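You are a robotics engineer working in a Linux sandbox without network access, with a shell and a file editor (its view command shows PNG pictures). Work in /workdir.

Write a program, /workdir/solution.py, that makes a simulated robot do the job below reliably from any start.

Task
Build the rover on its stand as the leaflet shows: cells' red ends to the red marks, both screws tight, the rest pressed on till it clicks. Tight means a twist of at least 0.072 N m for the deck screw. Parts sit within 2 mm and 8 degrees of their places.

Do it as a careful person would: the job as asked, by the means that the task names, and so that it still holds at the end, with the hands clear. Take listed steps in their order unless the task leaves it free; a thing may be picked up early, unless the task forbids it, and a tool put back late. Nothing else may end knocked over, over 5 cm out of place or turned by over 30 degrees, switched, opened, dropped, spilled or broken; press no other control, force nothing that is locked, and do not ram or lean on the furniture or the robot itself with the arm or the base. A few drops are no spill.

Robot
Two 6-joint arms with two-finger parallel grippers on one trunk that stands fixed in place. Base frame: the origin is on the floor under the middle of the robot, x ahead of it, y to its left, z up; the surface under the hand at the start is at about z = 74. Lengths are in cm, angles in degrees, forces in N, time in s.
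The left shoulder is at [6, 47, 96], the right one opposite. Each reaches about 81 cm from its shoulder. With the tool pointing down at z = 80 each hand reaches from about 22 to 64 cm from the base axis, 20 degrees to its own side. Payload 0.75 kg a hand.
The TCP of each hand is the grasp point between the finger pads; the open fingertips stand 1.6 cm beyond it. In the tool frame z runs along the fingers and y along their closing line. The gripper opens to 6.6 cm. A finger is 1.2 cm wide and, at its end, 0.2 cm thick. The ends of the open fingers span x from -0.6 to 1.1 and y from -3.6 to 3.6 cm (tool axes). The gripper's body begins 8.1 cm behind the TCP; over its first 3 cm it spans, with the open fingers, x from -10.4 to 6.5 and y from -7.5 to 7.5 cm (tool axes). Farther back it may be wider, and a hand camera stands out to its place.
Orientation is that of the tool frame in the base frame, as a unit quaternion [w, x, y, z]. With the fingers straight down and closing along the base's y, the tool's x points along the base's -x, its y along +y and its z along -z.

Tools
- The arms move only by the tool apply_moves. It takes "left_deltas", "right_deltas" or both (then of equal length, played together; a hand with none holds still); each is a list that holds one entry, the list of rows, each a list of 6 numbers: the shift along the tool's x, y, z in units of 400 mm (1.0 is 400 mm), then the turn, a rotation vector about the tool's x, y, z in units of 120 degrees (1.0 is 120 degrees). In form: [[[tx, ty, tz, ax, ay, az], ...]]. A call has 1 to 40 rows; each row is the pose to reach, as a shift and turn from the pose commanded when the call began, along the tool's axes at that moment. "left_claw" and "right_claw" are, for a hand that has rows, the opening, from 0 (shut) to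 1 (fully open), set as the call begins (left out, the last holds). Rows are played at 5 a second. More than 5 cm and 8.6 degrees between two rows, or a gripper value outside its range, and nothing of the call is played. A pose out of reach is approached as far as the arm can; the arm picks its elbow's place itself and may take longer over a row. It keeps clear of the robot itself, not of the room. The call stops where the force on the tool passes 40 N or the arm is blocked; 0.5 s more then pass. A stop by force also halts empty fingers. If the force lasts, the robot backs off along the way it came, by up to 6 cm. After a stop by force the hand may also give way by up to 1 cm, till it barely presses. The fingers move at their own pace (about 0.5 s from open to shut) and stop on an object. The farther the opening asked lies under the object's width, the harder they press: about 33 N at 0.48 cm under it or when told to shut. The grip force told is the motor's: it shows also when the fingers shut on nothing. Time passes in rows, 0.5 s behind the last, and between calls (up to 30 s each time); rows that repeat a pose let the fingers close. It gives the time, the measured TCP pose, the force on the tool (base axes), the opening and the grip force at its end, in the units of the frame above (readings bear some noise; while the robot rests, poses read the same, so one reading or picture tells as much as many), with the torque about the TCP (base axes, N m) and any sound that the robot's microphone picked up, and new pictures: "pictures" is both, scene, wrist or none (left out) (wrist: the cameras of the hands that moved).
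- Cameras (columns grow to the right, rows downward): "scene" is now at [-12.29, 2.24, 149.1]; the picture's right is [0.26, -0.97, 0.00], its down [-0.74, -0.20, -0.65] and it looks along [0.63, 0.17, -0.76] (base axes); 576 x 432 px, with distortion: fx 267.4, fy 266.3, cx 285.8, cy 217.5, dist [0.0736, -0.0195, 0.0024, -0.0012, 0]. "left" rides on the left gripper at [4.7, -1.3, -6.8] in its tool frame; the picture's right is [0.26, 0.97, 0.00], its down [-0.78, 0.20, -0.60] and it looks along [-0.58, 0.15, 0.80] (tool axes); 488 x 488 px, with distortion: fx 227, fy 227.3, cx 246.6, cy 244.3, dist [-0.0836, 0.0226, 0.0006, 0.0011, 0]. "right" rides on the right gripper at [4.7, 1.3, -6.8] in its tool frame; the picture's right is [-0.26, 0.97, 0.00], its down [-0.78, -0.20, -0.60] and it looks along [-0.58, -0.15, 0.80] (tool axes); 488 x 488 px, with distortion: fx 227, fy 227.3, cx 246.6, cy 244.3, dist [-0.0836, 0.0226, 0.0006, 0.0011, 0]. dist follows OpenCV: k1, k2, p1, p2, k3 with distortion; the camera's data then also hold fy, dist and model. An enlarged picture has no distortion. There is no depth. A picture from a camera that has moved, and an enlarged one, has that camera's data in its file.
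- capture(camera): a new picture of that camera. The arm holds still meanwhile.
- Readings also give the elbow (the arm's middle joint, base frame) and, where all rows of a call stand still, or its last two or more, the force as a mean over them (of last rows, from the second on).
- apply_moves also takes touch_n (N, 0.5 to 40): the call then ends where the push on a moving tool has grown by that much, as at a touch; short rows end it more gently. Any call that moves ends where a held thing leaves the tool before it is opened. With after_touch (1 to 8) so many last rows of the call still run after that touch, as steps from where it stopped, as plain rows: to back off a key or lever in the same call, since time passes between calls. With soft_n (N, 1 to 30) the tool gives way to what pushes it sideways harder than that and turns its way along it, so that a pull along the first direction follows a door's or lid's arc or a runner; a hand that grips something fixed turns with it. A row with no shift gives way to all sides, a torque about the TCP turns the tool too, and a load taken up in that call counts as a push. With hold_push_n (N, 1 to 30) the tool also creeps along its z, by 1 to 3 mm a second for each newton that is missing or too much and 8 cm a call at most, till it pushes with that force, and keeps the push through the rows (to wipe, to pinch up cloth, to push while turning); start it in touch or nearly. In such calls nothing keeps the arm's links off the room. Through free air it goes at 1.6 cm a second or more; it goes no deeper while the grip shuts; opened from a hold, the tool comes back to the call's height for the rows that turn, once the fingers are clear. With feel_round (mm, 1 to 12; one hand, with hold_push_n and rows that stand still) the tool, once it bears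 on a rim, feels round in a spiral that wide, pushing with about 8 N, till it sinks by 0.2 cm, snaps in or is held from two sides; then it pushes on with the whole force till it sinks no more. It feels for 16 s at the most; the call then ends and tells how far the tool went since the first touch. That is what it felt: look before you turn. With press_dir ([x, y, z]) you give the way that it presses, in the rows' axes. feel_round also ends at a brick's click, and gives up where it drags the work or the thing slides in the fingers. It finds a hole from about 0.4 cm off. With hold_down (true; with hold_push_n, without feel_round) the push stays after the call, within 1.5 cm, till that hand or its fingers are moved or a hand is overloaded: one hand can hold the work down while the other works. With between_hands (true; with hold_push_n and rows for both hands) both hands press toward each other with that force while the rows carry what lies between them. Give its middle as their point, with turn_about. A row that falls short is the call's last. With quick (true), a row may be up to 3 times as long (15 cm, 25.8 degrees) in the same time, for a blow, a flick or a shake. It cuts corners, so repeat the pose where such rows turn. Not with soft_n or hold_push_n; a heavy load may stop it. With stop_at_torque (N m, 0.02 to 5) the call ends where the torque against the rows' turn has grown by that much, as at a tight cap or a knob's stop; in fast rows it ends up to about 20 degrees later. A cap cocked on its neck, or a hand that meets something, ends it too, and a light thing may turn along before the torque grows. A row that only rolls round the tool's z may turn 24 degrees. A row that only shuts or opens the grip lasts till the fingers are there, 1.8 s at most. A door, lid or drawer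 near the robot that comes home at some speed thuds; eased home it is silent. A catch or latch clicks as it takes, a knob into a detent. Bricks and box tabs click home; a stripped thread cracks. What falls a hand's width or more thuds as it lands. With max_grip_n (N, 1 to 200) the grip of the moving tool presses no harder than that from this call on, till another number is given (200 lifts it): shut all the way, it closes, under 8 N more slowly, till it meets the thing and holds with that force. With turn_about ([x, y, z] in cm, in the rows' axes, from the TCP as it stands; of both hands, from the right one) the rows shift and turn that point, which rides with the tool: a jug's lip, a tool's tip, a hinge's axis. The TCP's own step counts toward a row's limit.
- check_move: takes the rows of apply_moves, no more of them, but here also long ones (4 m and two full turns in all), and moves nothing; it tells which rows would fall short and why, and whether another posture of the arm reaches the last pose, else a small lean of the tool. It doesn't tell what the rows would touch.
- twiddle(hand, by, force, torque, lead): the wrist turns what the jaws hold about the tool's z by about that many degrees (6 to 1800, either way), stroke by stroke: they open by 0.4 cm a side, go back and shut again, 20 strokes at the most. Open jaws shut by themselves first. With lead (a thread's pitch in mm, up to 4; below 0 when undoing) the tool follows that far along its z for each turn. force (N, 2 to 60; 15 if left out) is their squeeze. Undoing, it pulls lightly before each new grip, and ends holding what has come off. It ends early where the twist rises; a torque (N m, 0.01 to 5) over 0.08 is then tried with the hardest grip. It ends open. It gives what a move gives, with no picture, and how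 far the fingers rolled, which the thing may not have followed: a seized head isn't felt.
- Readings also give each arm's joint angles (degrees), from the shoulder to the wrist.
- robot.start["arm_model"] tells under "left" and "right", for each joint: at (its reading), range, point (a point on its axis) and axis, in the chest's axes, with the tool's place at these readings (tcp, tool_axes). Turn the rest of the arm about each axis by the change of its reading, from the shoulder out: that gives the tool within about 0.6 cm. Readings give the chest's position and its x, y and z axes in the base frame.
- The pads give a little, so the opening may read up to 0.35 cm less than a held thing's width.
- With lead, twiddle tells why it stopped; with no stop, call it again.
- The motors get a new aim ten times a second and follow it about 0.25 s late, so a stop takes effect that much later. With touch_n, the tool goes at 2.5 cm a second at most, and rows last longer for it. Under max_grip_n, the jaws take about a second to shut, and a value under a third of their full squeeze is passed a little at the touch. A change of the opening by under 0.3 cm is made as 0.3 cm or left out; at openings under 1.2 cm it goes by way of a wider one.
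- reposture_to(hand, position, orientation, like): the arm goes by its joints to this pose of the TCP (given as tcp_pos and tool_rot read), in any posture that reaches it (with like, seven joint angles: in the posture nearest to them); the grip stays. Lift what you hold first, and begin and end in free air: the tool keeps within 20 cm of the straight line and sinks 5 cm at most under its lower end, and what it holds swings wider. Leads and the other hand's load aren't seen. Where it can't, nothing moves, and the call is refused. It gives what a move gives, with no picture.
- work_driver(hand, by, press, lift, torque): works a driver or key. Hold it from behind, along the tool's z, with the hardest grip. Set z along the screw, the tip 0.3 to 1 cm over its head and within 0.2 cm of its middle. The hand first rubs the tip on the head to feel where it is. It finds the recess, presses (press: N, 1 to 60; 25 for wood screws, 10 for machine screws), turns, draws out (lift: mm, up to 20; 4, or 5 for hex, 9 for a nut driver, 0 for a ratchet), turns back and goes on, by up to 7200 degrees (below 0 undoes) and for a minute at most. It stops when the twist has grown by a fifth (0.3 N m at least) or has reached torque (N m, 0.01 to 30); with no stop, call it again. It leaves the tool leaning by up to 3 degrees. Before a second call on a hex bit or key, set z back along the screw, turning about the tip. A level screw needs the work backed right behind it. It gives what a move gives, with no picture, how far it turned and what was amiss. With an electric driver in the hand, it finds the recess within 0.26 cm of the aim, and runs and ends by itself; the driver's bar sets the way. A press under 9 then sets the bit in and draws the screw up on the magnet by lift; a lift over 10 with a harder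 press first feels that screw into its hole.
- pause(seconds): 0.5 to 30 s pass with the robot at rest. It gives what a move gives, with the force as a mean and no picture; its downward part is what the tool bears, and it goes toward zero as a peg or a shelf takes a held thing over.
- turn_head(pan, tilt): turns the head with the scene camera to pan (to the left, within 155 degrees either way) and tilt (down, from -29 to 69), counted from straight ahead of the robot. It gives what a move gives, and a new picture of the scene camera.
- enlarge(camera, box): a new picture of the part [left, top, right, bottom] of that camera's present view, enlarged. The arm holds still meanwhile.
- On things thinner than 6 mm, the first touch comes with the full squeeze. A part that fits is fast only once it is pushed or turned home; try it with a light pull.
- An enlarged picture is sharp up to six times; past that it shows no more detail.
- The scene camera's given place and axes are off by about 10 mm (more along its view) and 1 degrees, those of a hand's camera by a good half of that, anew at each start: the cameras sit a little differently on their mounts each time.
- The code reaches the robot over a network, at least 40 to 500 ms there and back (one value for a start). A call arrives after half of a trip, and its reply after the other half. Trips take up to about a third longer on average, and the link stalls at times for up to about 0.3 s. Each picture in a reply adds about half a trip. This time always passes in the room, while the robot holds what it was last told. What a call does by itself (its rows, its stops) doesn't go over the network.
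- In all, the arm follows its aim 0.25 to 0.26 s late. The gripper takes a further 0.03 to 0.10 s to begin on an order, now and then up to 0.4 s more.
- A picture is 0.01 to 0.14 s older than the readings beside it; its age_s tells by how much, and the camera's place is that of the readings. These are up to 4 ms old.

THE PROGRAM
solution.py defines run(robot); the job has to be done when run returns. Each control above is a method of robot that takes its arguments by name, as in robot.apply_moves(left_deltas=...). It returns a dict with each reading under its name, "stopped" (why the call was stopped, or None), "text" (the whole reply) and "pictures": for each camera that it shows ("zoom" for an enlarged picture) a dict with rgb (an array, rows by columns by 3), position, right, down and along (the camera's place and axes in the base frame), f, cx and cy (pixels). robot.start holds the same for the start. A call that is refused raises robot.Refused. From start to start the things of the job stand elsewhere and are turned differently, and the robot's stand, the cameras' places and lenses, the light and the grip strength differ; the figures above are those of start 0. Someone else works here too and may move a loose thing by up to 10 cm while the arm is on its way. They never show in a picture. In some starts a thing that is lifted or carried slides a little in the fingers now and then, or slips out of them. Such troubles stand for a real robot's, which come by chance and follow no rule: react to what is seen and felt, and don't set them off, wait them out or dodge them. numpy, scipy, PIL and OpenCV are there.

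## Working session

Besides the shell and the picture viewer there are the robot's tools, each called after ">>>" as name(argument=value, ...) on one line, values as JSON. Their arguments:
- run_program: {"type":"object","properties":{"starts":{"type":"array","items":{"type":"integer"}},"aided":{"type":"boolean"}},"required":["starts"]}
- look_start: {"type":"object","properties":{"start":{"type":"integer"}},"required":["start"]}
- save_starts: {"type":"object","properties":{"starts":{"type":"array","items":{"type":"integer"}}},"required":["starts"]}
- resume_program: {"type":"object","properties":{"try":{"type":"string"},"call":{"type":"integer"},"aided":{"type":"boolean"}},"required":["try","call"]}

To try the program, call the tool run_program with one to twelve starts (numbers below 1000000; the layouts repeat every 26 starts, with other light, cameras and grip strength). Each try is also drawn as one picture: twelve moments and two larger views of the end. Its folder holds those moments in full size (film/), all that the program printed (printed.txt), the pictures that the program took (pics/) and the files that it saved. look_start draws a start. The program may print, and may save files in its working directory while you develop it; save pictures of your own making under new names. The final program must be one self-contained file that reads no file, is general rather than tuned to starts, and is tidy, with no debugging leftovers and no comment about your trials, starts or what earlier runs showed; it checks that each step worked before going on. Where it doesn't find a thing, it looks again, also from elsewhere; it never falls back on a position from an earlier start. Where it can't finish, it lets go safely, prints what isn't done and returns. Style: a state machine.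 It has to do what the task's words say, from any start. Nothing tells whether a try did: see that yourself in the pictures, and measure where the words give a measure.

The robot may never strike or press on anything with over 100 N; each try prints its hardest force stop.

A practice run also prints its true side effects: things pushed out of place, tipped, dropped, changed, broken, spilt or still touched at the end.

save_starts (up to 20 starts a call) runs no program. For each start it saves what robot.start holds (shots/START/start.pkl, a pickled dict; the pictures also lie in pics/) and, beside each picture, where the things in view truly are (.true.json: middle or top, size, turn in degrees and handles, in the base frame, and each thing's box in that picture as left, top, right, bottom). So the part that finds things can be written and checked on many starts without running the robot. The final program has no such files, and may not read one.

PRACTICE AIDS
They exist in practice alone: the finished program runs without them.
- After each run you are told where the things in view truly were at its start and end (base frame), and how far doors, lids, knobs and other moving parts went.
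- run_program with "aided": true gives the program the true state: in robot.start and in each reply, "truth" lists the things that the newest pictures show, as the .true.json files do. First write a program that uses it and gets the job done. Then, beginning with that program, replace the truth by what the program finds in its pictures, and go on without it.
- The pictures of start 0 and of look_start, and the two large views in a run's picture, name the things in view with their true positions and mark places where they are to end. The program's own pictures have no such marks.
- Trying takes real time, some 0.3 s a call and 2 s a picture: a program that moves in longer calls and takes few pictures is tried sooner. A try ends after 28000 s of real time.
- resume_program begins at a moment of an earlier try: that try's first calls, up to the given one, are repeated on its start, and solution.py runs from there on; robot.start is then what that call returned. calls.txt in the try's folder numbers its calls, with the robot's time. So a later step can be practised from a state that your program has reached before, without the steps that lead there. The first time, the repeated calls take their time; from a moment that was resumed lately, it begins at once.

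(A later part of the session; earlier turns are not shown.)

```bash
cd /workdir && wc src/* && cat src/h_job.py
```

```text
   172    869   6242 src/a_core.py
   157    977   7832 src/b_geom.py
   203   1487  10774 src/c_shapes.py
   382   2764  21279 src/d_vision.py
   282   1895  15580 src/e_arm.py
   367   2407  20630 src/f_bench.py
   419   3151  24391 src/g_plan.py
   390   1901  18362 src/h_job.py
  2372  15451 125090 total


# ---------------------------------------------------------------- the job

MEDIUM, CREEP = (1.2, 4.0), (0.3, 2.0)
PUSHES = (8, 14, 19, 24)  # N
CAUGHT = 0.35  # a part that stops farther than this from its seat has caught on something
TAPS = [(0, 0)] * 3 + [(0.13 * np.cos(2.4 * k), 0.13 * np.sin(2.4 * k)) for k in range(6)]  # offsets for tries at a seat
PATIENCE = 10  # failures in a row


class Job:
    """A state machine: each state is a method that does one step, checks it, and gives the next state."""

    def __init__(self, robot):
        self.robot, self.bench, self.todo = robot, Bench(robot), list(SEATS)
        self.arm, self.plan, self.failures, self.shunned = self.bench.arms[0], None, 0, []
        self.last_seen, self.sought, self.undone, self.calibrated, self.grip_width = {}, [], [], False, 0

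    def run(self, state=None):
        state = state or self.survey
        while state:
            try:
                state = state()
            except (Trouble, self.robot.Refused) as trouble:
                print(f"{state.__name__}: {trouble}")
                self.failures += 1
                state = self.recover if self.failures < PATIENCE + 3 else None
        for line in self.undone + [f"the {seat.kind} is not fitted" for seat in self.todo]:
            print("Not done:", line)

    def use(self, arm):
        """Makes an arm the one at work; the other is parked."""
        self.bench.park(self.bench.arms[arm is self.bench.arms[0]])
        self.arm = arm
        return arm

    def face(self, point, distances):
        """Brings the nearer hand's camera to bear on a point. Gives the arm, or None if neither can do that."""
        bench = self.bench
        for arm in sorted(bench.arms, key=lambda arm: norm(SHOULDER[arm.hand] - point) + 15 * arm.parked):
            if len(bench.viewpoints(arm, point, distances)):
                bench.go_and_face(self.use(arm), point, distances)
                return arm
        return None

    def lose(self, part):
        self.last_seen[part.kind] = part.centre
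        self.bench.loose = [other for other in self.bench.loose if other is not part]

    def survey(self):
        bench = self.bench
        for arm in bench.arms:
            bench.park(arm)
        self.robot.turn_head(pan=0, tilt=52)
        view = bench.overview()
        bench.find_station(view)
        bench.survey(view)
        return self.calibrate

    def calibrate(self):
        """Each arm learns its errors from views of its fingers and of the chassis, then checks the parts on its side."""
        bench = self.bench
        for arm in bench.arms:
            self.use(arm)
            for opening in (FULL_OPENING, 3.5, 2.0):
                arm.set_opening(opening)
                bench.see_fingers(arm)
            arm.set_opening(FULL_OPENING)
            middle = bench.rover[:3, 3]
            bench.go_and_face(arm, middle, (14, 18))
            postures, visited = bench.viewpoints(arm, middle, (9, 13)), []
            for _ in range(10):
                if bench.see_rover(arm):
                    visited.append(arm.joints)
                if len(visited) == 6:
                    break
                apart = np.linalg.norm(postures[:, None] - np.array(visited + [arm.joints]), axis=2).min(1)
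                best = (np.minimum(apart, 80) - 0.2 * np.linalg.norm(postures - arm.joints, axis=1)).argmax()
                bench.go(arm, postures[best])
                postures = np.delete(postures, best, 0)
            if len(visited) < 3:
                raise Trouble(f"the {arm.hand} hand's camera does not show the chassis")
            self.inspect([part for part in bench.loose if (part.centre[1] > 0) == (arm.hand == "left")], arm)
        self.calibrated = True
        return self.choose

    def inspect(self, parts, arm=None):
        """Takes a close look at parts, and strikes off those that aren't there."""
        bench, distances = self.bench, (10, 14, 18)
        while parts := [part for part in parts if not part.inspected and part in bench.loose]:
            part = min(parts, key=lambda part: norm(part.centre - self.arm.tips()[:3, 3]))
            if arm and len(bench.viewpoints(arm, part.centre, distances)):
                bench.go_and_face(arm, part.centre, distances)
            elif arm or not self.face(part.centre, distances):
                self.lose(part)
                continue
            for other in parts:
                x, y, z = apply(inv(self.arm.eye()), other.centre)
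                if other is part or (np.hypot(x, y) < 0.7 * z and z < 24):
                    bench.see_part(self.arm, other, 2.5)
            if not part.inspected:
                self.lose(part)

    def later_obstacles(self, part):
        """What will be on the bench when a part's turn comes."""
        bench, kinds = self.bench, [seat.kind for seat in self.todo]
        earlier = self.todo[:kinds.index(part.kind) + kinds.count(part.kind) - 1]
        gone = [other for other in bench.loose if other.kind in kinds[:kinds.index(part.kind)]]
        return bench.things(gone) + [Thing(seat.kind, bench.rover @ seat.pose) for seat in earlier]

    def choose(self):
        """Decides what comes next: to find a missing part, to shift one that will be hard to get at, or to fit one."""
        if not self.todo or self.failures >= PATIENCE:
            return self.finish
        bench, seat = self.bench, self.todo[0]
        self.inspect(bench.loose)
        for kind in (other.kind for other in self.todo):
            if bench.missing(kind) > 0 and (kind == seat.kind or kind not in self.sought):
                self.sought.append(kind)
                return self.hunt
        for part in bench.loose:
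            if not part.vetted and part.shifts < 2 and part.kind in (other.kind for other in self.todo):
                cost = pick_cost(bench, part, self.later_obstacles(part))
                if cost > AWKWARD:
                    self.plan = shift_plan(bench, part)
                    if self.plan.cost + 2 < cost:
                        return self.pick
                part.vetted = True
        parts = [part for part in bench.loose if part.kind == seat.kind]
        self.plan = best_plan(bench, [part for part in parts if part.perched] or parts, seat, self.shunned)
        return self.pick

    def hunt(self):
        """Looks for a missing part: where it was last, then from the head, then all over the table with the hands."""
        bench, kind = self.bench, self.sought[-1]

        def confirmed(candidates):
            for part in candidates:
                bench.loose.append(part)
                self.inspect([part])
                if part in bench.loose:
                    return True
            return False

        def scan(place):
            arm = self.face(place, (14, 18))
            if not arm:
                return False
            view = arm.camera.look(arm.eye(), place[None], 11)
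            return (confirmed(bench.candidates(view, kind, 2, RESTS[kind], 0.55, arm.fingers()))
                    or confirmed(bench.perched_candidates(view, kind, arm.fingers())))

        def from_the_head():
            for arm in bench.arms:
                bench.park(arm)
            return confirmed(bench.candidates(bench.overview(), kind, 3, RESTS[kind], 0.5))

        last = self.last_seen.get(kind, apply(bench.rover, 10 * EY)) * [1, 1, 0] + (TABLE_TOP + 2) * EZ
        grid = np.array(list(itertools.product(range(26, 72, 14), range(-63, 64, 14), [TABLE_TOP + 1])), float)
        grid = sorted(grid[bench.inside(grid) > -8], key=lambda place: norm(place - last))
        if scan(last) or from_the_head() or any(map(scan, grid)):
            self.sought = [other for other in self.sought if other != kind]
        elif kind == self.todo[0].kind:
            raise Trouble(f"the {kind} is nowhere to be seen")
        return self.choose

    def touch_table(self, tips):
        """Lowers the fingertips from near a pose onto the table, and learns their height from that."""
        arm = self.arm
        down = shift(0, 0, -over_table(tips, arm.opening)) @ tips
        arm.slide(shift(0, 0, -0.15) @ down, CREEP, free=False)
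        arm.push(down, 0 * EZ, -3 * EZ, np.zeros(3), 2)
        note('  touch', over_table(arm.tips(), arm.opening).round(2))
        arm.touches(lambda state: arm.tips(None, state), np.zeros(3), -EZ, over_table(arm.tips(), arm.opening))

    def pick(self):
        bench, plan, arm, part = self.bench, self.plan, self.use(self.plan.arm), self.plan.part
        tips = part.pose @ plan.pick
        bench.go(arm, arm.solve(backed(tips, way_in(tips))), plan.opening)
        part.inspected = False
        for share in (0.35, 0):
            if not bench.see_part(arm, part, 0.8) and not part.inspected:
                self.shunned.append(plan.grasp)
                raise Trouble(f"the {part.kind} is not where it was")
            tips = part.pose @ plan.pick
            arm.slide(backed(tips, share * way_in(tips)), MEDIUM if share else SLOW)
        arm.settle(tips, (0.1, 1))
        for _ in range(3 if part.kind == "screw" and not part.perched else 0):
            self.touch_table(tips)
            bench.see_part(arm, part, 0.5)
            tips = part.pose @ plan.pick
            note('  off', (tips - arm.tips())[:3, 3])
            if abs((tips - arm.tips())[:2, 3] @ unit(tips[:2, 0])) < 0.15:
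                break
            arm.slide(shift(0, 0, 0.4) @ arm.tips())
            arm.settle(shift(0, 0, 0.15) @ tips)
        part.inspected = False
        arm.set_opening(0)
        if not (-0.4 < arm.opening - plan.width < 0.15 if plan.width else arm.opening > 0.15):
            self.shunned.append(plan.grasp)
            raise Trouble(f"the grip on the {part.kind} is {arm.opening} cm wide, which doesn't fit")
        arm.carry(part, shift(*(inv(arm.tips()) @ tips)[:3, 3] * [1, 0, 1]) @ inv(plan.grasp))
        self.grip_width = arm.opening
        bench.loose.remove(part)
        arm.slide(shift(0, 0, 2.5) @ arm.tips(), (0.8, 3))
        return self.carry if plan.width else self.set_down

    def see_load(self, view=None):
        """Finds how the part sits in the fingers, where it may have slid."""
        bench, arm = self.bench, self.arm
        if not bench.see_load(arm, view) and not bench.see_load(arm, None, SLID_DOUBTS):
            raise Trouble(f"the {arm.load.kind} can't be made out in the fingers")

    def carry(self):
        """Brings the part over its goal; if the way it is held doesn't allow for that goal, another is planned."""
        bench, arm, seat = self.bench, self.arm, self.todo[0]

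        def lead_in():
            return bench.rover[:3, :3] @ seat.way * (seat.stroke + 1.5) if self.plan.direct else -2.5 * EZ

        self.see_load()
        for _ in range(3):
            tips = self.plan.goal @ inv(arm.held())
            if hand_costs(arm, tips, arm.opening + RELEASE_SLACK, bench.things(), lead_in(), HELD_GIVE) == np.inf:
                self.plan = best_plan(bench, [arm.load], seat, self.shunned)
            if not self.plan.direct:
                return self.set_down
            before = arm.held()
            bench.go(arm, arm.solve(backed(self.plan.goal @ inv(before), lead_in())))
            self.see_load()
            if path_lengths(np.array([before, arm.held()]), 0.3, 4)[0] < 1:
                return self.insert
        raise Trouble(f"the {seat.kind} does not stay put in the fingers")

    def release(self, slack):
        """Opens the fingers a little and draws the hand back."""
        arm = self.arm
        arm.relax()
        if arm.shut and arm.opening > 0.2:
            arm.set_opening(arm.opening + slack + 0.1)
        arm.carry(None)
        tips = arm.tips()
        arm.slide(backed(tips, way_in(tips)), MEDIUM)

    def set_down(self):
        """Puts the part down on the table."""
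        bench, arm, part, plan = self.bench, self.arm, self.arm.load, self.plan
        bench.go(arm, arm.solve(shift(0, 0, 2.5) @ plan.goal @ inv(arm.held())))
        if plan.width:
            self.see_load()
        arm.slide(shift(0, 0, -0.05) @ plan.goal @ inv(arm.held()), free=False)
        part.pose = laid(part.kind, arm.tips() @ arm.held())
        part.perched, part.vetted, part.shifts = False, bool(plan.width), part.shifts + (not plan.width)
        bench.loose.append(part)
        self.release(PICK_SLACK)
        bench.see_part(arm, part, 1.5)
        return self.choose

    def press(self, tips, point):
        """Pushes harder and harder till there is a click."""
        thrust = self.bench.rover[:3, :3] @ self.todo[0].thrust
        for before, force in zip((0,) + PUSHES, PUSHES):
            if "snap" not in self.arm.heard:
                self.arm.push(tips, thrust * before, thrust * force, point)
                report(self, force)

    def insert(self):
        """Lowers the part into its seat. Where it catches, looks how far off it is, lifts it and tries again."""
        bench, arm, part, seat, goal = self.bench, self.arm, self.arm.load, self.todo[0], self.plan.goal
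        way, spot = bench.rover[:3, :3] @ seat.way, seat.spots[0]

        def tips(short, aside=(0, 0)):
            offset = np.roll(seat.way, 1) * aside[0] + np.roll(seat.way, 2) * aside[1] - seat.way * short
            return shift(*bench.rover[:3, :3] @ offset) @ goal @ inv(arm.held())

        def carried(state):
            return arm.tips(None, state) @ arm.held(state)

        def gap():
            return (apply(goal, spot) - apply(carried(arm.state), spot)) @ way

        def look():
            view = arm.camera.look(arm.eye(), apply(goal, part.shape.hull), 2.5)
            bench.see_rover(arm, view)
            view.eye = arm.eye()
            return view

        arm.heard = ""
        arm.shaken(bench.rover[:3, 3])
        bench.see_rover(arm)
        for aside in TAPS:
            arm.slide(tips(seat.stroke + 0.35, aside))
            look()
            arm.settle(tips(seat.stroke + 0.3, aside), (0.045, 0.5))
            arm.slide(tips(0, aside), CREEP, free=False)
            if part.kind != "screw" or gap() < CAUGHT:
                arm.push(tips(0, aside), way * 0, way * 3, apply(arm.held(), spot), 2)
            report(self, 0)
            if gap() < CAUGHT or "snap" in arm.heard:
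                break
            arm.relax()
            arm.shaken(bench.rover[:3, 3])
            self.see_load(look())
            if abs(gap() - seat.stroke) < 0.3:
                arm.touches(carried, spot, way, gap() - seat.stroke)
            report(self, 'caught')
            arm.slide(shift(*way * (gap() - seat.stroke - 0.4)) @ arm.tips())
        else:
            self.shunned.append(inv(arm.held()))
            self.plan = Shift(bench, part, arm)
            raise Trouble(f"the {part.kind} does not go into its place")
        if seat.clicks:
            self.press(tips(0, aside), apply(arm.held(), spot))
        part.pose, part.perched = bench.rover @ seat.pose, True
        bench.loose.append(part)
        self.release(RELEASE_SLACK)
        return self.check

    def check(self):
        """Looks whether the part that was put in is in its place."""
        bench, arm, seat, part = self.bench, self.arm, self.todo[0], self.plan.part
        goal, clicked = bench.rover @ seat.pose, "snap" in arm.heard
        view = arm.camera.look(arm.eye(), apply(goal, part.shape.hull), 2.5)
        arm.shaken(bench.rover[:3, 3])
        bench.see_rover(arm, view)
        view.eye = arm.eye()
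        fit = locate(view, part.shape, [goal], 0.7, (0.15, 0.15, 0.15, 3, 3, 3), arm.fingers() + drawn(bench.things([part])))
        note('  check', clicked, fit and (round(fit.score, 2), log6(inv(goal) @ fit.pose)))
        if not clicked and (not fit or fit.score < 0.45 or path_lengths(np.array([goal, fit.pose]), 0.45, 8)[0] > 1):
            part.inspected = False
            raise Trouble(f"the {part.kind} is not in its place")
        return self.poke if seat.clicks and not clicked else self.advance

    def poke(self):
        """Presses the part home with shut fingertips."""
        bench, seat = self.bench, self.todo[0]
        way, thrust = bench.rover[:3, :3] @ seat.way, bench.rover[:3, :3] @ seat.thrust
        for spot in apply(bench.rover @ seat.pose, seat.spots):
            arm, tips = poke_pose(bench, spot, way, unit(thrust))
            bench.go(self.use(arm), arm.solve(backed(tips, 2 * way)), 0)
            arm.heard = ""
            arm.shaken(bench.rover[:3, 3])
            bench.see_rover(arm)
            arm.settle(backed(tips, 0.8 * way), (0.1, 1))
            arm.slide(tips, CREEP, free=False)
            self.poking = tips
            self.press(tips, np.zeros(3))
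            arm.relax()
            arm.slide(backed(tips, 2.5 * way), MEDIUM)
            if "snap" in arm.heard:
                return self.advance
        self.undone.append(f"the {seat.kind} has not clicked")
        return self.advance

    def advance(self):
        seat = self.todo.pop(0)
        self.bench.loose.remove(self.plan.part)
        self.bench.add_to_rover(Thing(seat.kind, self.bench.rover @ seat.pose))
        self.failures, self.shunned = 0, []
        return self.choose

    def recover(self):
        """Gets the arm at work into a known state, clear of things."""
        bench, arm = self.bench, self.arm
        arm.renew_aim()
        if arm.load and arm.opening < max(self.grip_width - 0.6, 0.12):
            arm.load.pose = arm.tips() @ arm.held()
            self.lose(arm.load)
            arm.carry(None)
        if arm.load:
            if bench.room(arm, arm.joints) < 0.5:
                arm.slide(shift(0, 0, 2) @ arm.tips())
            if self.plan.width and self.failures % 2 and self.failures < PATIENCE:
                return self.carry
            self.plan = Shift(bench, arm.load, arm)
            if self.plan.cost < np.inf:
                return self.set_down
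            raise Trouble(f"there is no place to put the {arm.load.kind} down")
        if bench.fitted and bench.room(arm, arm.joints) < 1.5:
            self.release(PICK_SLACK)
        return self.finish if self.failures >= PATIENCE else self.choose if self.calibrated else self.survey

    def finish(self):
        for arm in self.bench.arms:
            self.bench.park(arm)


def run(robot):
    Job(robot).run()
```

```bash
cd /workdir && cat src/g_plan.py
```

```text
# ---------------------------------------------------------------- planning how to handle a part

class Seat:
    """Where a part belongs on the rover, and how it gets there: along a way, of which the stroke lies in the fit.

    A part whose fit leaves no room for the fingers is let go a short drop over it."""

    def __init__(self, kind, t, stroke, spots, way=-EZ, lean=(0, 0, 0), drop=0.0):
        self.kind, self.pose, self.stroke, self.way, self.thrust = kind, t, stroke, way, way + lean
        self.goal, self.spots = shift(*-drop * way) @ t, np.array(spots, float)  # spots to press, in the part's frame
        self.clicks = kind not in ("motor", "cell", "deck", "screw")
        self.tips_rover = kind in ("motor", "clip", "bumper", "deck", "screw", "antenna")


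SEATS = [Seat("motor", shift(3.6, 3.975, 1.125), 0.8, [(0, 0.2, 1.125)]),
         Seat("motor", shift(-3.6, 3.975, 1.125) @ spin(0, 180, 0), 0.8, [(0, 0.2, -1.125)]),
         *[Seat("clip", shift(3.6 * side, 2.2, 0), 2.3, [(0, 0, 2.7)], lean=(0, -0.1, 0)) for side in (1, -1)],
         Seat("cell", shift(0, -1.0, 0.925) @ spin(0, 0, 180), 0.4, [(0, 0, 0.925)], drop=0.45),
         Seat("cell", shift(0, -4.1, 0.925), 0.4, [(0, 0, 0.925)], drop=0.45),
         Seat("bumper", shift(0, -6.4, 0), 0.95, [(0, -0.6, 0.6), (4.2, 0, 1.25), (-4.2, 0, 1.25)], lean=(0, 0.15, 0)),
         Seat("deck", shift(0, 0, DECK_TOP), 0.85, [(0, 0.5, 0)]),
         *[Seat("screw", shift(x, y, DECK_TOP + 0.47), 0.8, [(0, 0, 0.41)]) for x, y in SCREW_HOLES],
         Seat("controller", shift(0, 0.7, DECK_TOP), 0.6, [(0, 0, 1.17)], lean=(0, -0.05, 0)),
         Seat("shield", shift(0, 0.7, DECK_TOP + 1.04), 0.6, [(0, 0, 1.8)], lean=(0, -0.05, 0)),
         Seat("sonar", shift(0, -5.08, DECK_TOP), 0.7, [(0, 0.13, 3.12)], lean=(0, 0.15, 0)),
         Seat("antenna", shift(0, 4.74, DECK_TOP), 0.8, [(0, 0, 6.0)]),
         Seat("red dome", shift(2, -3.1, DECK_TOP), 0.7, [(0, 0, 2.0)]),
         Seat("green dome", shift(-2, -3.1, DECK_TOP), 0.7, [(0, 0, 2.0)]),
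         *[Seat("wheel", spin(0, 90 - 90 * side, 0) @ shift(5.55, 5.95, 1.125 * side), 1.1, [(1.88, 0, 0)], -side * EX,
                (0, 0, -0.08)) for side in (1, -1)]]

# Spots of parts, in their frames, on which a hand can hold the rover down.
HOLDS = {"chassis": [(x, y, 0) for x in (-4.35, 4.35) for y in (-4.1, -2.5, -0.8)] + [(-2, -4.1, 0), (2, -4.1, 0), (0, 0.9, 0)],
         "deck": [(x, y, 0) for x in (-0.7, 0.7) for y in (-4.1, -2.5, 0.9)]}

# For each kind: the middle of a grip, the line on which the fingers close, the width there, and how poor a grip it is.
DOME_GRIPS = [((0, 0, 1.1), EX, 1.3, 0), ((0, 0, 1.0), EZ, 2.0, 1.5)]
GRIPS = {
    "motor": [((0, y, z), EX, 1.87, abs(y - 0.1)) for y in (0.1, 0.8, -1.6) for z in (0.35, -0.35)]
    + [((0, 0.1, 0), EZ, 2.25, 0.5)],
    "clip": [((0, 0, 1.9), EX, 3.4, 0), ((0, 0, 2.45), EY, 1.2, 0.3)] + [((x, 0, 1.35), EZ, 2.7, 1.5) for x in (-1.5, 1.5)],
    "cell": [((x, 0, 0), EY, 1.85, 0.5 * abs(x)) for x in (0, -1, 1, -2.2, 2.2)],
    "bumper": [((x, -1.27, 0.9), EY, 0.625, 0.4 * abs(x)) for x in (0, -0.4, 0.4, -2.4, 2.4)]
    + [((x, -0.44, 0.7), EY, 2.28, 2.5) for x in (-4.2, 4.2)] + [((x, 0.1, 0.7), EX, 1.4, 3) for x in (-4.2, 4.2)],
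    "deck": [((0, y, -0.3), EX, 5.79, 0.5 * abs(y - 0.3)) for y in (0.3, -1.2, 1.8, -3.5, 4.1)],
    "screw": [((0, 0, 0.2), EX, 0.9, 0), ((0, 0, -0.43), EZ, 1.68, 2.5)],
    "controller": [((0, y, 0.65), EX, 3.8, 0.6 * abs(y)) for y in (0, -1.5, 1.5)] + [((0, 0, 0.65), EY, 5.6, 0.7)],
    "shield": [((0, 0, 0.75), EX, 3.4, 0), ((0, 0, 1.1), EY, 3.52, 0.3)],
    "sonar": [((0, 0, 0.6), EX, 2.78, 0), ((0, 0.13, 1.9), EX, 4.5, 0.4), ((0, 0.13, 1.56), EZ, 3.12, 1.5)],
    "red dome": DOME_GRIPS, "green dome": DOME_GRIPS,
    "antenna": [((0, 0, 1.1), EX, 1.57, 0), ((0, 0, 2.7), EX, 0.55, 3)],
    "wheel": [((0.93, 0, 0), EY, 5.2, 0), ((0.94, 0, 1.3), EX, 1.88, 1.0)]}
BITES = ((0, 0.25, 0), (0, 0.55, 0.2), (0, 0.02, 0.8), (0.25, 0.2, 0.5), (-0.25, 0.2, 0.5))  # sideways, deep, how poor
ROUND = {"cell": EX, "wheel": EX, "screw": EZ, "antenna": EZ, "red dome": EZ, "green dome": EZ}
SIGHT = unit((-4.4, 0, 8.5))  # from a hand's camera to its fingertips, in their frame
PICK_SLACK, RELEASE_SLACK, HELD_GIVE, APPROACH, BODY_ROOM = 1.1, 0.5, 0.12, 4.0, 0.6
RELAY_COST, AWKWARD = 5.0, 9.0
DRIVER_WIDTH, DRIVER_LIFT = 4.2, 7.5


def symmetries(kind):
    if kind in ROUND:
        return np.array([spin(*ROUND[kind] * angle) for angle in range(0, 360, 15)])
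    return np.array([spin(0, 0, angle) for angle in ((0, 180) if kind in ("clip", "shield") else (0,))])


class Grasps:
    """Ways to hold a kind of part, as poses of the fingertips in the part's frame.

    Each has a width, a cost, and a depth by which the fingers may seem to cut into other things."""

    def __init__(self, kind, poses, widths, costs, gives):
        self.kind, self.poses, self.widths, self.costs, self.gives = kind, poses, widths, costs, gives

    def around(self, t):
        """The poses (symmetry, grasp) of the fingertips on a part at a pose."""
        return t @ symmetries(self.kind)[:, None] @ self.poses

    def with_that_of(self, arm):
        return Grasps(self.kind, np.vstack([self.poses, inv(arm.held())[None]]), np.r_[self.widths, arm.opening + 0.1],
                      np.r_[self.costs, 0], np.r_[self.gives, HELD_GIVE])

    def likeness(self, grasp):
        """How alike each of the grasps is to another, from 0 to 1."""
        apart = np.linalg.norm(self.poses[:, :3, 3] - grasp[:3, 3], axis=1)
        return np.exp(-apart - 3 * np.linalg.norm(self.poses[:, :3, 2] - grasp[:3, 2], axis=1))


@functools.cache
def grasps_of(kind):
    found = []
    for middle, across, width, poor in GRIPS[kind]:
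        base = pose(np.c_[np.roll(across, -1), across, np.roll(across, 1)], middle)
        for flip, angle, (side, deep, worse) in itertools.product((0, 180), range(0, 360, 10), BITES):
            found.append((base @ spin(0, angle, 0) @ spin(0, 0, flip) @ shift(side, 0, deep), width, poor + worse, 0.03))
    columns = [np.array(column) for column in zip(*found)]
    if kind == "screw":  # seen along its axis, a screw doesn't show how it sits
        columns[2] += 3 * ramp((abs(columns[0][:, 2, :3] @ SIGHT) - 0.7) / 0.25)
    keep = gaps([Thing(kind, np.eye(4))], *hand_spheres(columns[0], columns[1] + 0.1)).min(1) > -0.03
    return Grasps(kind, *[column[keep] for column in columns])


def way_in(tips):
    """The way on which fingertips come down to their poses: half along the fingers, half from above."""
    return APPROACH * unit(tips[..., :3, 2] - EZ)


def backed(tips, way):
    out = tips.copy()
    out[..., :3, 3] -= way
    return out


def over_table(tips, opening):
    """How high the lowest corner of the fingertips is over the table."""
    return tips[..., 2, 3] - 0.5 * abs(tips[..., 2, 0]) - (opening / 2 + 0.15) * abs(tips[..., 2, 1]) - TABLE_TOP


def shortfall(room, wanted, weight):
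    return np.where(room < 0, np.inf, weight * ramp(1 - room / wanted) ** 2)


def hand_costs(arm, tips, openings, things, lead_in, gives=0.03, slack=0.0):
    """How awkward it is for an arm to work at poses (..., 4, 4) of its fingertips; infinite where it can't.

    The hand comes and goes on its usual way, and also on a lead-in, with the fingers closer by the slack."""
    shape, tips = tips.shape[:-2], tips.reshape(-1, 4, 4)
    openings, gives = (np.broadcast_to(values, shape).ravel() for values in (openings, gives))
    costs = np.full(len(tips), np.inf)
    lowest = over_table(tips, openings) + gives
    body = (tips[:, 2, :3] @ HAND_SPHERES[:, :3].T - HAND_SPHERES[:, 3]).min(1) + tips[:, 2, 3] - TABLE_TOP
    live = np.nonzero((lowest > 0) & (body > 0))[0]
    ways = [way_in(tips[live]), np.broadcast_to(lead_in, (len(live), 3))]
    joints = arm.solve(np.array([tips[live]] + [backed(tips[live], way) for way in ways]))
    found = (shortfall(joint_margin(joints).min(0), 12, 3) + shortfall(lowest[live], 0.2, 1.5)
             + shortfall(body[live] - BODY_ROOM, 1.5, 3) + 0.6 * (1 + tips[live, 2, 2])
             + 4 * ramp((0.8 - tips[live, 2, :3] @ unit(arm.mount[:3, 3])) / 0.5) ** 2)
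    if things:
        some = np.nonzero(found < np.inf)[0]
        room = np.inf
        for way, closer in zip(ways, (0, slack)):
            centres, radii = arm.spheres(joints[0, some], openings[live[some]] - closer, False)
            for share in (0, 0.2, 0.5, 1):
                room = np.minimum(room, gaps(things, centres - way[some, None] * share, radii))
        found[some] += (shortfall(room[:, radii == 0].min(1) + gives[live[some]], 0.4, 5)
                        + shortfall(room[:, radii > 0].min(1) - BODY_ROOM, 1.5, 4))
    costs[live] = found
    return costs.reshape(shape)


def easiest(arms, tips, openings, penalties, things, lead_in=-2.5 * EZ):
    """Of many poses of the fingertips the least awkward one for any of some arms, as cost, arm and index."""
    best, (openings, penalties) = (np.inf, None, None), np.broadcast_arrays(openings, penalties, tips[:, 0, 0])[:2]
    for arm in arms:
        costs = hand_costs(arm, tips, openings, (), lead_in) + penalties
        for some in np.array_split(np.argsort(costs), len(costs) // 300 + 1):
            if costs[some[0]] >= best[0]:
                break
            found = hand_costs(arm, tips[some], openings[some], things, lead_in) + penalties[some]
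            if found.min() < best[0]:
                best = found.min(), arm, some[found.argmin()]
    return best


class Options:
    """For each arm and grasp, the cheapest of some variants of a pose of the fingertips.

    Obstacles are taken into account only for those that come into question."""

    def __init__(self, bench, tips, openings, penalties, gives, things, lead_in=-2.5 * EZ, slack=0.0):
        self.bench, self.tips, self.things, self.lead_in, self.slack = bench, tips, things, lead_in, slack
        self.openings, self.penalties, self.gives = (np.broadcast_to(values, tips.shape[:2]) for values in (
            np.minimum(openings, FULL_OPENING), penalties, gives))
        self.all = np.array([hand_costs(arm, tips, self.openings, (), lead_in, gives) for arm in bench.arms]) + penalties
        self.costs, self.checked = self.all.min(1), np.zeros(self.all.shape, bool)

    def check(self, side, grasp, rest):
        """Whether the best variant of a grasp was checked already; if not, the most promising options now are."""
        if self.checked[side, self.all[side, :, grasp].argmin(), grasp]:
            return True
        promise = np.where(self.checked[side], np.inf, self.all[side] + rest)
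        promise[self.all[side, :, grasp].argmin(), grasp] = -1
        order = np.argsort(promise.ravel())[:60]
        some = np.unravel_index(order[promise.ravel()[order] < np.inf], promise.shape)
        self.all[side][some] = self.penalties[some] + hand_costs(
            self.bench.arms[side], self.tips[some], self.openings[some], self.things, self.lead_in, self.gives[some],
            self.slack)
        self.checked[side][some], self.costs = True, self.all.min(1)
        return False

    def chosen(self, side, grasp):
        variant = self.all[side, :, grasp].argmin()
        return self.tips[variant, grasp], self.openings[variant, grasp]


def pick_options(bench, part, grasps, shunned, things):
    """The grasps on a lying part, also askew: it then turns into line as the fingers close."""
    straight = grasps.around(part.pose)
    tips, askew = [], np.repeat([0, -12, 12, -24, 24], len(straight))[:, None]
    for angle in askew[::len(straight), 0]:
        tips.append(straight.copy())
        tips[-1][..., :3, :3] = turn(0, 0, angle) @ straight[..., :3, :3]
    tips = np.concatenate(tips)
    penalties = grasps.costs + abs(askew) / 6 + 8 * tips[..., 2, 1] ** 2 + 2 * sum(map(grasps.likeness, shunned))
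    return Options(bench, tips, grasps.widths + PICK_SLACK + abs(askew) * (0.02 + 0.008 * grasps.widths), penalties,
                   grasps.gives, things)


def pick_cost(bench, part, things):
    """How awkward it is to get any proper grasp on a part among things."""
    options = pick_options(bench, part, grasps_of(part.kind), (), things)
    while options.costs.min() < np.inf and not options.check(*np.unravel_index(options.costs.argmin(), options.costs.shape), 0):
        pass
    return options.costs.min()


def holding_options(bench, arm, grasps):
    """The one option of an arm that holds a part already, by the last of the grasps."""
    options = Options(bench, grasps.around(arm.tips() @ arm.held())[:1], arm.opening, np.inf, 0, ())
    options.checked[:], options.costs[bench.arms.index(arm), -1] = True, 0
    return options


def free_places(bench, part, count):
    """Places on the table that are well clear of everything else, spread out and near to the arms."""
    places = np.array(list(itertools.product(np.arange(24, 56.0), np.arange(-50, 51.0), [TABLE_TOP + 0.6])))
    places = places[bench.inside(places) > 0.5 * part.shape.radius - 2]
    room = gaps(bench.things([part]), places, most=7.0)
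    chosen = []
    while len(chosen) < count and len(places):
        best = (room - 0.05 * places[:, 0] - 0.03 * abs(places[:, 1])).argmax()
        chosen.append(places[best] - 0.6 * EZ)
        apart = np.linalg.norm(places - places[best], axis=1) > 8
        places, room = places[apart], room[apart]
    return chosen


class Plan:
    """The next move with a part: to its seat if one grasp will do for that, else to a place on the table."""

    def __init__(self, bench, part, seat, relays, shunned):
        self.part, self.cost, grasps = part, np.inf, grasps_of(part.kind)
        holder = next((arm for arm in bench.arms if arm.load is part), None)
        grasps = grasps.with_that_of(holder) if holder else grasps
        self.picks = (holding_options(bench, holder, grasps) if holder
                      else pick_options(bench, part, grasps, shunned, bench.things()))
        penalties = 2 * grasps.costs + 4 * sum(map(grasps.likeness, shunned))
        self.stops = [Options(bench, grasps.around(bench.rover @ seat.goal), grasps.widths + RELEASE_SLACK, penalties,
                              grasps.gives, bench.things([part]), bench.rover[:3, :3] @ seat.way * (seat.stroke + 1.5),
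                              RELEASE_SLACK)]
        if relays:
            self.add_stops(bench, grasps)
        for _ in range(300):
            moves = self.cheapest()
            if not moves or all([options.check(side, grasp, rest) for options, side, grasp, rest in moves]):
                break
        else:
            return
        if moves:
            (_, side, grasp, rest), (stop, *_) = moves[:2]
            self.arm, self.cost = bench.arms[side], self.picks.costs[side, grasp] + rest[grasp]
            self.grasp, self.width = grasps.poses[grasp], grasps.widths[grasp]
            tips, self.opening = self.picks.chosen(side, grasp)
            self.pick = inv(part.pose) @ tips
            self.goal, self.direct = stop.chosen(side, grasp)[0] @ inv(self.grasp), stop is self.stops[0]

    def add_stops(self, bench, grasps):
        kind, others = self.part.kind, bench.things([self.part])
        for place in free_places(bench, self.part, 9):
            for rest, risk in TABLE_RESTS[kind]:
                upright = kind in ROUND and abs((rest[:3, :3] @ ROUND[kind])[2]) > 0.9
                for t in yawed([rest], place, 360 if upright else 20):
                    room = gaps(others, apply(t, SHAPES[kind].hull)).min()
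                    if room > 1:
                        tips = grasps.around(t)
                        tips = tips if upright or kind not in ROUND else tips[::12]
                        self.stops.append(Options(bench, tips, grasps.widths + PICK_SLACK,
                                                  grasps.costs + risk + (3 - room) / 4, grasps.gives, others))

    def cheapest(self):
        """The cheapest chain of pickings and settings down, each as options, arm, grasp and the cost of the rest."""
        costs = np.array([stop.costs for stop in self.stops])
        onward = [np.r_[0, np.full(len(costs) - 1, np.inf)]]
        for _ in range(2 if len(costs) > 1 else 0):
            carried = (costs + onward[-1][:, None, None]).min(0)
            onward.append(np.r_[0, RELAY_COST + (costs[1:] + carried).min((1, 2))])
        moves, source = [], self.picks
        for later in onward[::-1]:
            options = costs + later[:, None, None]
            total = source.costs + options.min(0)
            if total.min() == np.inf:
                return None
            side, grasp = np.unravel_index(total.argmin(), total.shape)
            stop = self.stops[options[:, side, grasp].argmin()]
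            moves += [(source, side, grasp, options.min(0)[side]), (stop, side, grasp, source.costs[side])]
            if stop is self.stops[0]:
                return moves
            source = stop


class Shift:
    """A plan to pinch a part anyhow and put it down at a free place, where it is easier to get at."""

    def __init__(self, bench, part, holder=None):
        self.part, self.width, self.direct = part, None, False
        if holder:
            self.cost, self.arm, tips, self.opening = 0, holder, holder.tips(), holder.opening + PICK_SLACK
            part.pose = tips @ holder.held()
        else:
            self.cost, self.arm, tips, self.opening = self.pinch(bench, part, bench.things())
        places, others = free_places(bench, part, 9), bench.things([part])
        if self.cost == np.inf or not places:
            self.cost = np.inf
            return
        self.pick = self.grasp = inv(part.pose) @ tips
        foot = np.r_[part.centre[:2], part.points[:, 2].min()]
        goals = np.array([shift(*place) @ spin(0, 0, yaw) @ shift(*-foot) @ part.pose
                          for place in places for yaw in range(0, 360, 10)])
        room = np.array([gaps(others, apply(t, part.shape.hull)).min() for t in goals])
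        cost, _, best = easiest([self.arm], goals @ self.grasp, self.opening, shortfall(room - 0.5, 2.5, 4), others)
        self.goal, self.cost = goals[best], self.cost if cost < np.inf else np.inf

    @staticmethod
    def pinch(bench, part, things, count=30000):
        """The least awkward of many pinches on the middles of a part's pieces, as cost, arm, pose and opening."""
        random, sizes = bench.random, np.diff(part.shape.bounds, axis=1)[:, 0]
        middles = np.vstack([(part.shape.bounds.mean(1) + share * sizes * np.eye(3)[sizes.argmax(1)])[sizes.min(1) > 0.3]
                             for share in (0, 0, -0.25, 0.25)])
        angles = random.uniform((0, 120, -20), (360, 180, 20), (count, 3)) + np.outer(random.choice((0, 180), count), EZ)
        tips = np.tile(shift(*part.centre), (count, 1, 1))
        tips[:, :3, :3] = Rotation.from_euler("ZYZ", angles, degrees=True).as_matrix()
        margins = np.max([joint_margin(arm.solve(tips)) for arm in bench.arms], axis=0)
        tips = random.choice(tips[margins >= min(-4, np.quantile(margins, 0.98))], count)
        bites, middles = random.uniform((-0.3, 0, 0.1), (0.3, 0, 0.4), (count, 3)), random.choice(middles, count)
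        tips[:, :3, 3] = apply(part.pose, middles) + (tips[:, :3, :3] @ bites[..., None])[..., 0]
        openings = random.choice((1.6, 2.2, 3.0, 4.0, 5.2, FULL_OPENING), count)
        across = abs(tips[:, :3, 1] @ part.pose[:3, :3])
        if part.kind in ROUND:
            across = np.c_[across @ ROUND[part.kind], np.linalg.norm(across * (1 - ROUND[part.kind]), axis=1)]
        penalties = (8 * (1 - across.max(1)) + 8 * tips[:, 2, 1] ** 2 + 0.15 * openings + 3 * (0.4 - bites[:, 2])
                     + 0.3 * np.linalg.norm(middles - part.shape.centre, axis=1))
        cost, arm, best = easiest(bench.arms, tips, openings, penalties, things)
        return cost, arm, tips[best], openings[best]


def shift_plan(bench, part):
    """The best plan to shift a part, or, if that makes it much easier, first one that is in the way."""
    plan = Shift(bench, part)
    for other in sorted(bench.loose, key=lambda other: norm(other.centre - part.centre)):
        if plan.cost > AWKWARD and other is not part and norm(other.centre - part.centre) < 20 and other.shifts < 2:
            if Shift.pinch(bench, part, bench.things([other]))[0] + 3 < plan.cost:
                first = Shift(bench, other)
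                if first.cost < plan.cost:
                    return first
    return plan


def best_plan(bench, parts, seat, shunned=()):
    """The best plan for any of some like parts; grasps like the shunned ones are avoided."""
    best = min((Plan(bench, part, seat, False, shunned) for part in parts), key=lambda plan: plan.cost)
    if best.cost > RELAY_COST + 3:
        best = min([best] + [Plan(bench, part, seat, True, shunned) for part in parts], key=lambda plan: plan.cost)
    for part in parts:
        if best.cost == np.inf:
            holder = next((arm for arm in bench.arms if arm.load is part), None)
            best = Shift(bench, part, holder) if holder else shift_plan(bench, part)
    if best.cost == np.inf:
        raise Trouble(f"there is no way to bring the {seat.kind} to its place")
    return best


def pressing_pose(arms, points, penalties, way, things):
    """The easiest pose of shut fingertips that press along a way on one of some points, as cost, arm, pose and point."""
    angles = np.array(list(itertools.product(range(0, 360, 20), (0, 14, 28, 40, 50, 60), range(0, 360, 30))))
    tips = np.tile(np.eye(4), (len(angles), 1, 1))
    tips[:, :3, :3] = (Rotation.align_vectors([way], [EZ])[0] * Rotation.from_euler("ZYZ", angles, degrees=True)).as_matrix()
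    tips[:, :3, 3] = -np.clip(3 * tips[:, :3, 0] @ way, -0.5, 0.5)[:, None] * tips[:, :3, 0]
    awkward = angles[:, 1] ** 2 / 900 + 3 * abs(tips[:, :3, 1] @ way)
    placed = np.concatenate([shift(*point) @ tips for point in points])
    cost, arm, best = easiest(arms, backed(placed, 0.45 * way), 0, np.add.outer(penalties, awkward).ravel(), things, 2 * way)
    return (cost, arm, placed[best], best // len(tips)) if arm else (cost, None, None, None)


def holding_pose(bench, arm, poses, place, force):
    """Where and how hard the other hand holds the rover down while an arm, within some poses, presses at a place of it."""
    spots = np.array([apply(thing.pose, spot) for thing in bench.fitted for spot in HOLDS.get(thing.kind, ())])
    edge = min(STAND_BARS, key=lambda y: abs(place[1] - y))
    overhang = abs(place[1] - np.clip(place[1], *STAND_BARS))
    needed = force * overhang / abs(apply(inv(bench.rover), spots)[:, 1] - edge)
    things = bench.things() + [thing for tips in poses for thing in obstacles(arm, arm.solve(tips), arm.opening + RELEASE_SLACK)]
    _, helper, tips, best = pressing_pose([bench.other(arm)], spots, needed / 3, -EZ, things)
    return (tips, np.clip(needed[best] + 5, 10, 22)) if helper else (None, 0)


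def driving_pose(bench, arm, grasp, head):
    """The easiest pose of the driver with its bit on a screw's head, and its cost."""
    poses = np.array([shift(*head) @ spin(0, 0, yaw) for yaw in range(0, 360, 5)])
    cost, _, best = easiest([arm], poses @ grasp, DRIVER_WIDTH, 0, bench.things([bench.driver]))
    return poses[best or 0], cost


def driver_grasp(bench, heads):
    """An arm and a grasp on the driver's side with which it gets to the screws, and from which its camera sees the bit."""
    found = []
    for arm, yaw, tilt, height, bite in itertools.product(bench.arms, range(0, 360, 90), range(40, 95, 10), (13, 15),
                                                          (0.9, 1.5)):
        grasp = shift(0, 0, height) @ spin(0, 0, yaw) @ spin(0, 180 - tilt, 0) @ spin(0, 0, 180) @ shift(0, 0, bite)
        eye = apply(grasp, arm.mount[:3, 3])
        cost = hand_costs(arm, (bench.driver.pose @ grasp)[None], FULL_OPENING, bench.things(), -DRIVER_LIFT * EZ)[0]
        cost += 8 * ramp((0.26 - abs(eye[:2]).max() / eye[2]) / 0.08) + (1.5 - bite)
        for head in heads:
            cost += driving_pose(bench, arm, grasp, head)[1] if cost < np.inf else 0
        found.append((cost, arm, grasp))
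    cost, arm, grasp = min(found, key=lambda option: option[0])
    if cost == np.inf:
        raise Trouble("there is no way to bring the driver to the screws")
    return arm, grasp
```

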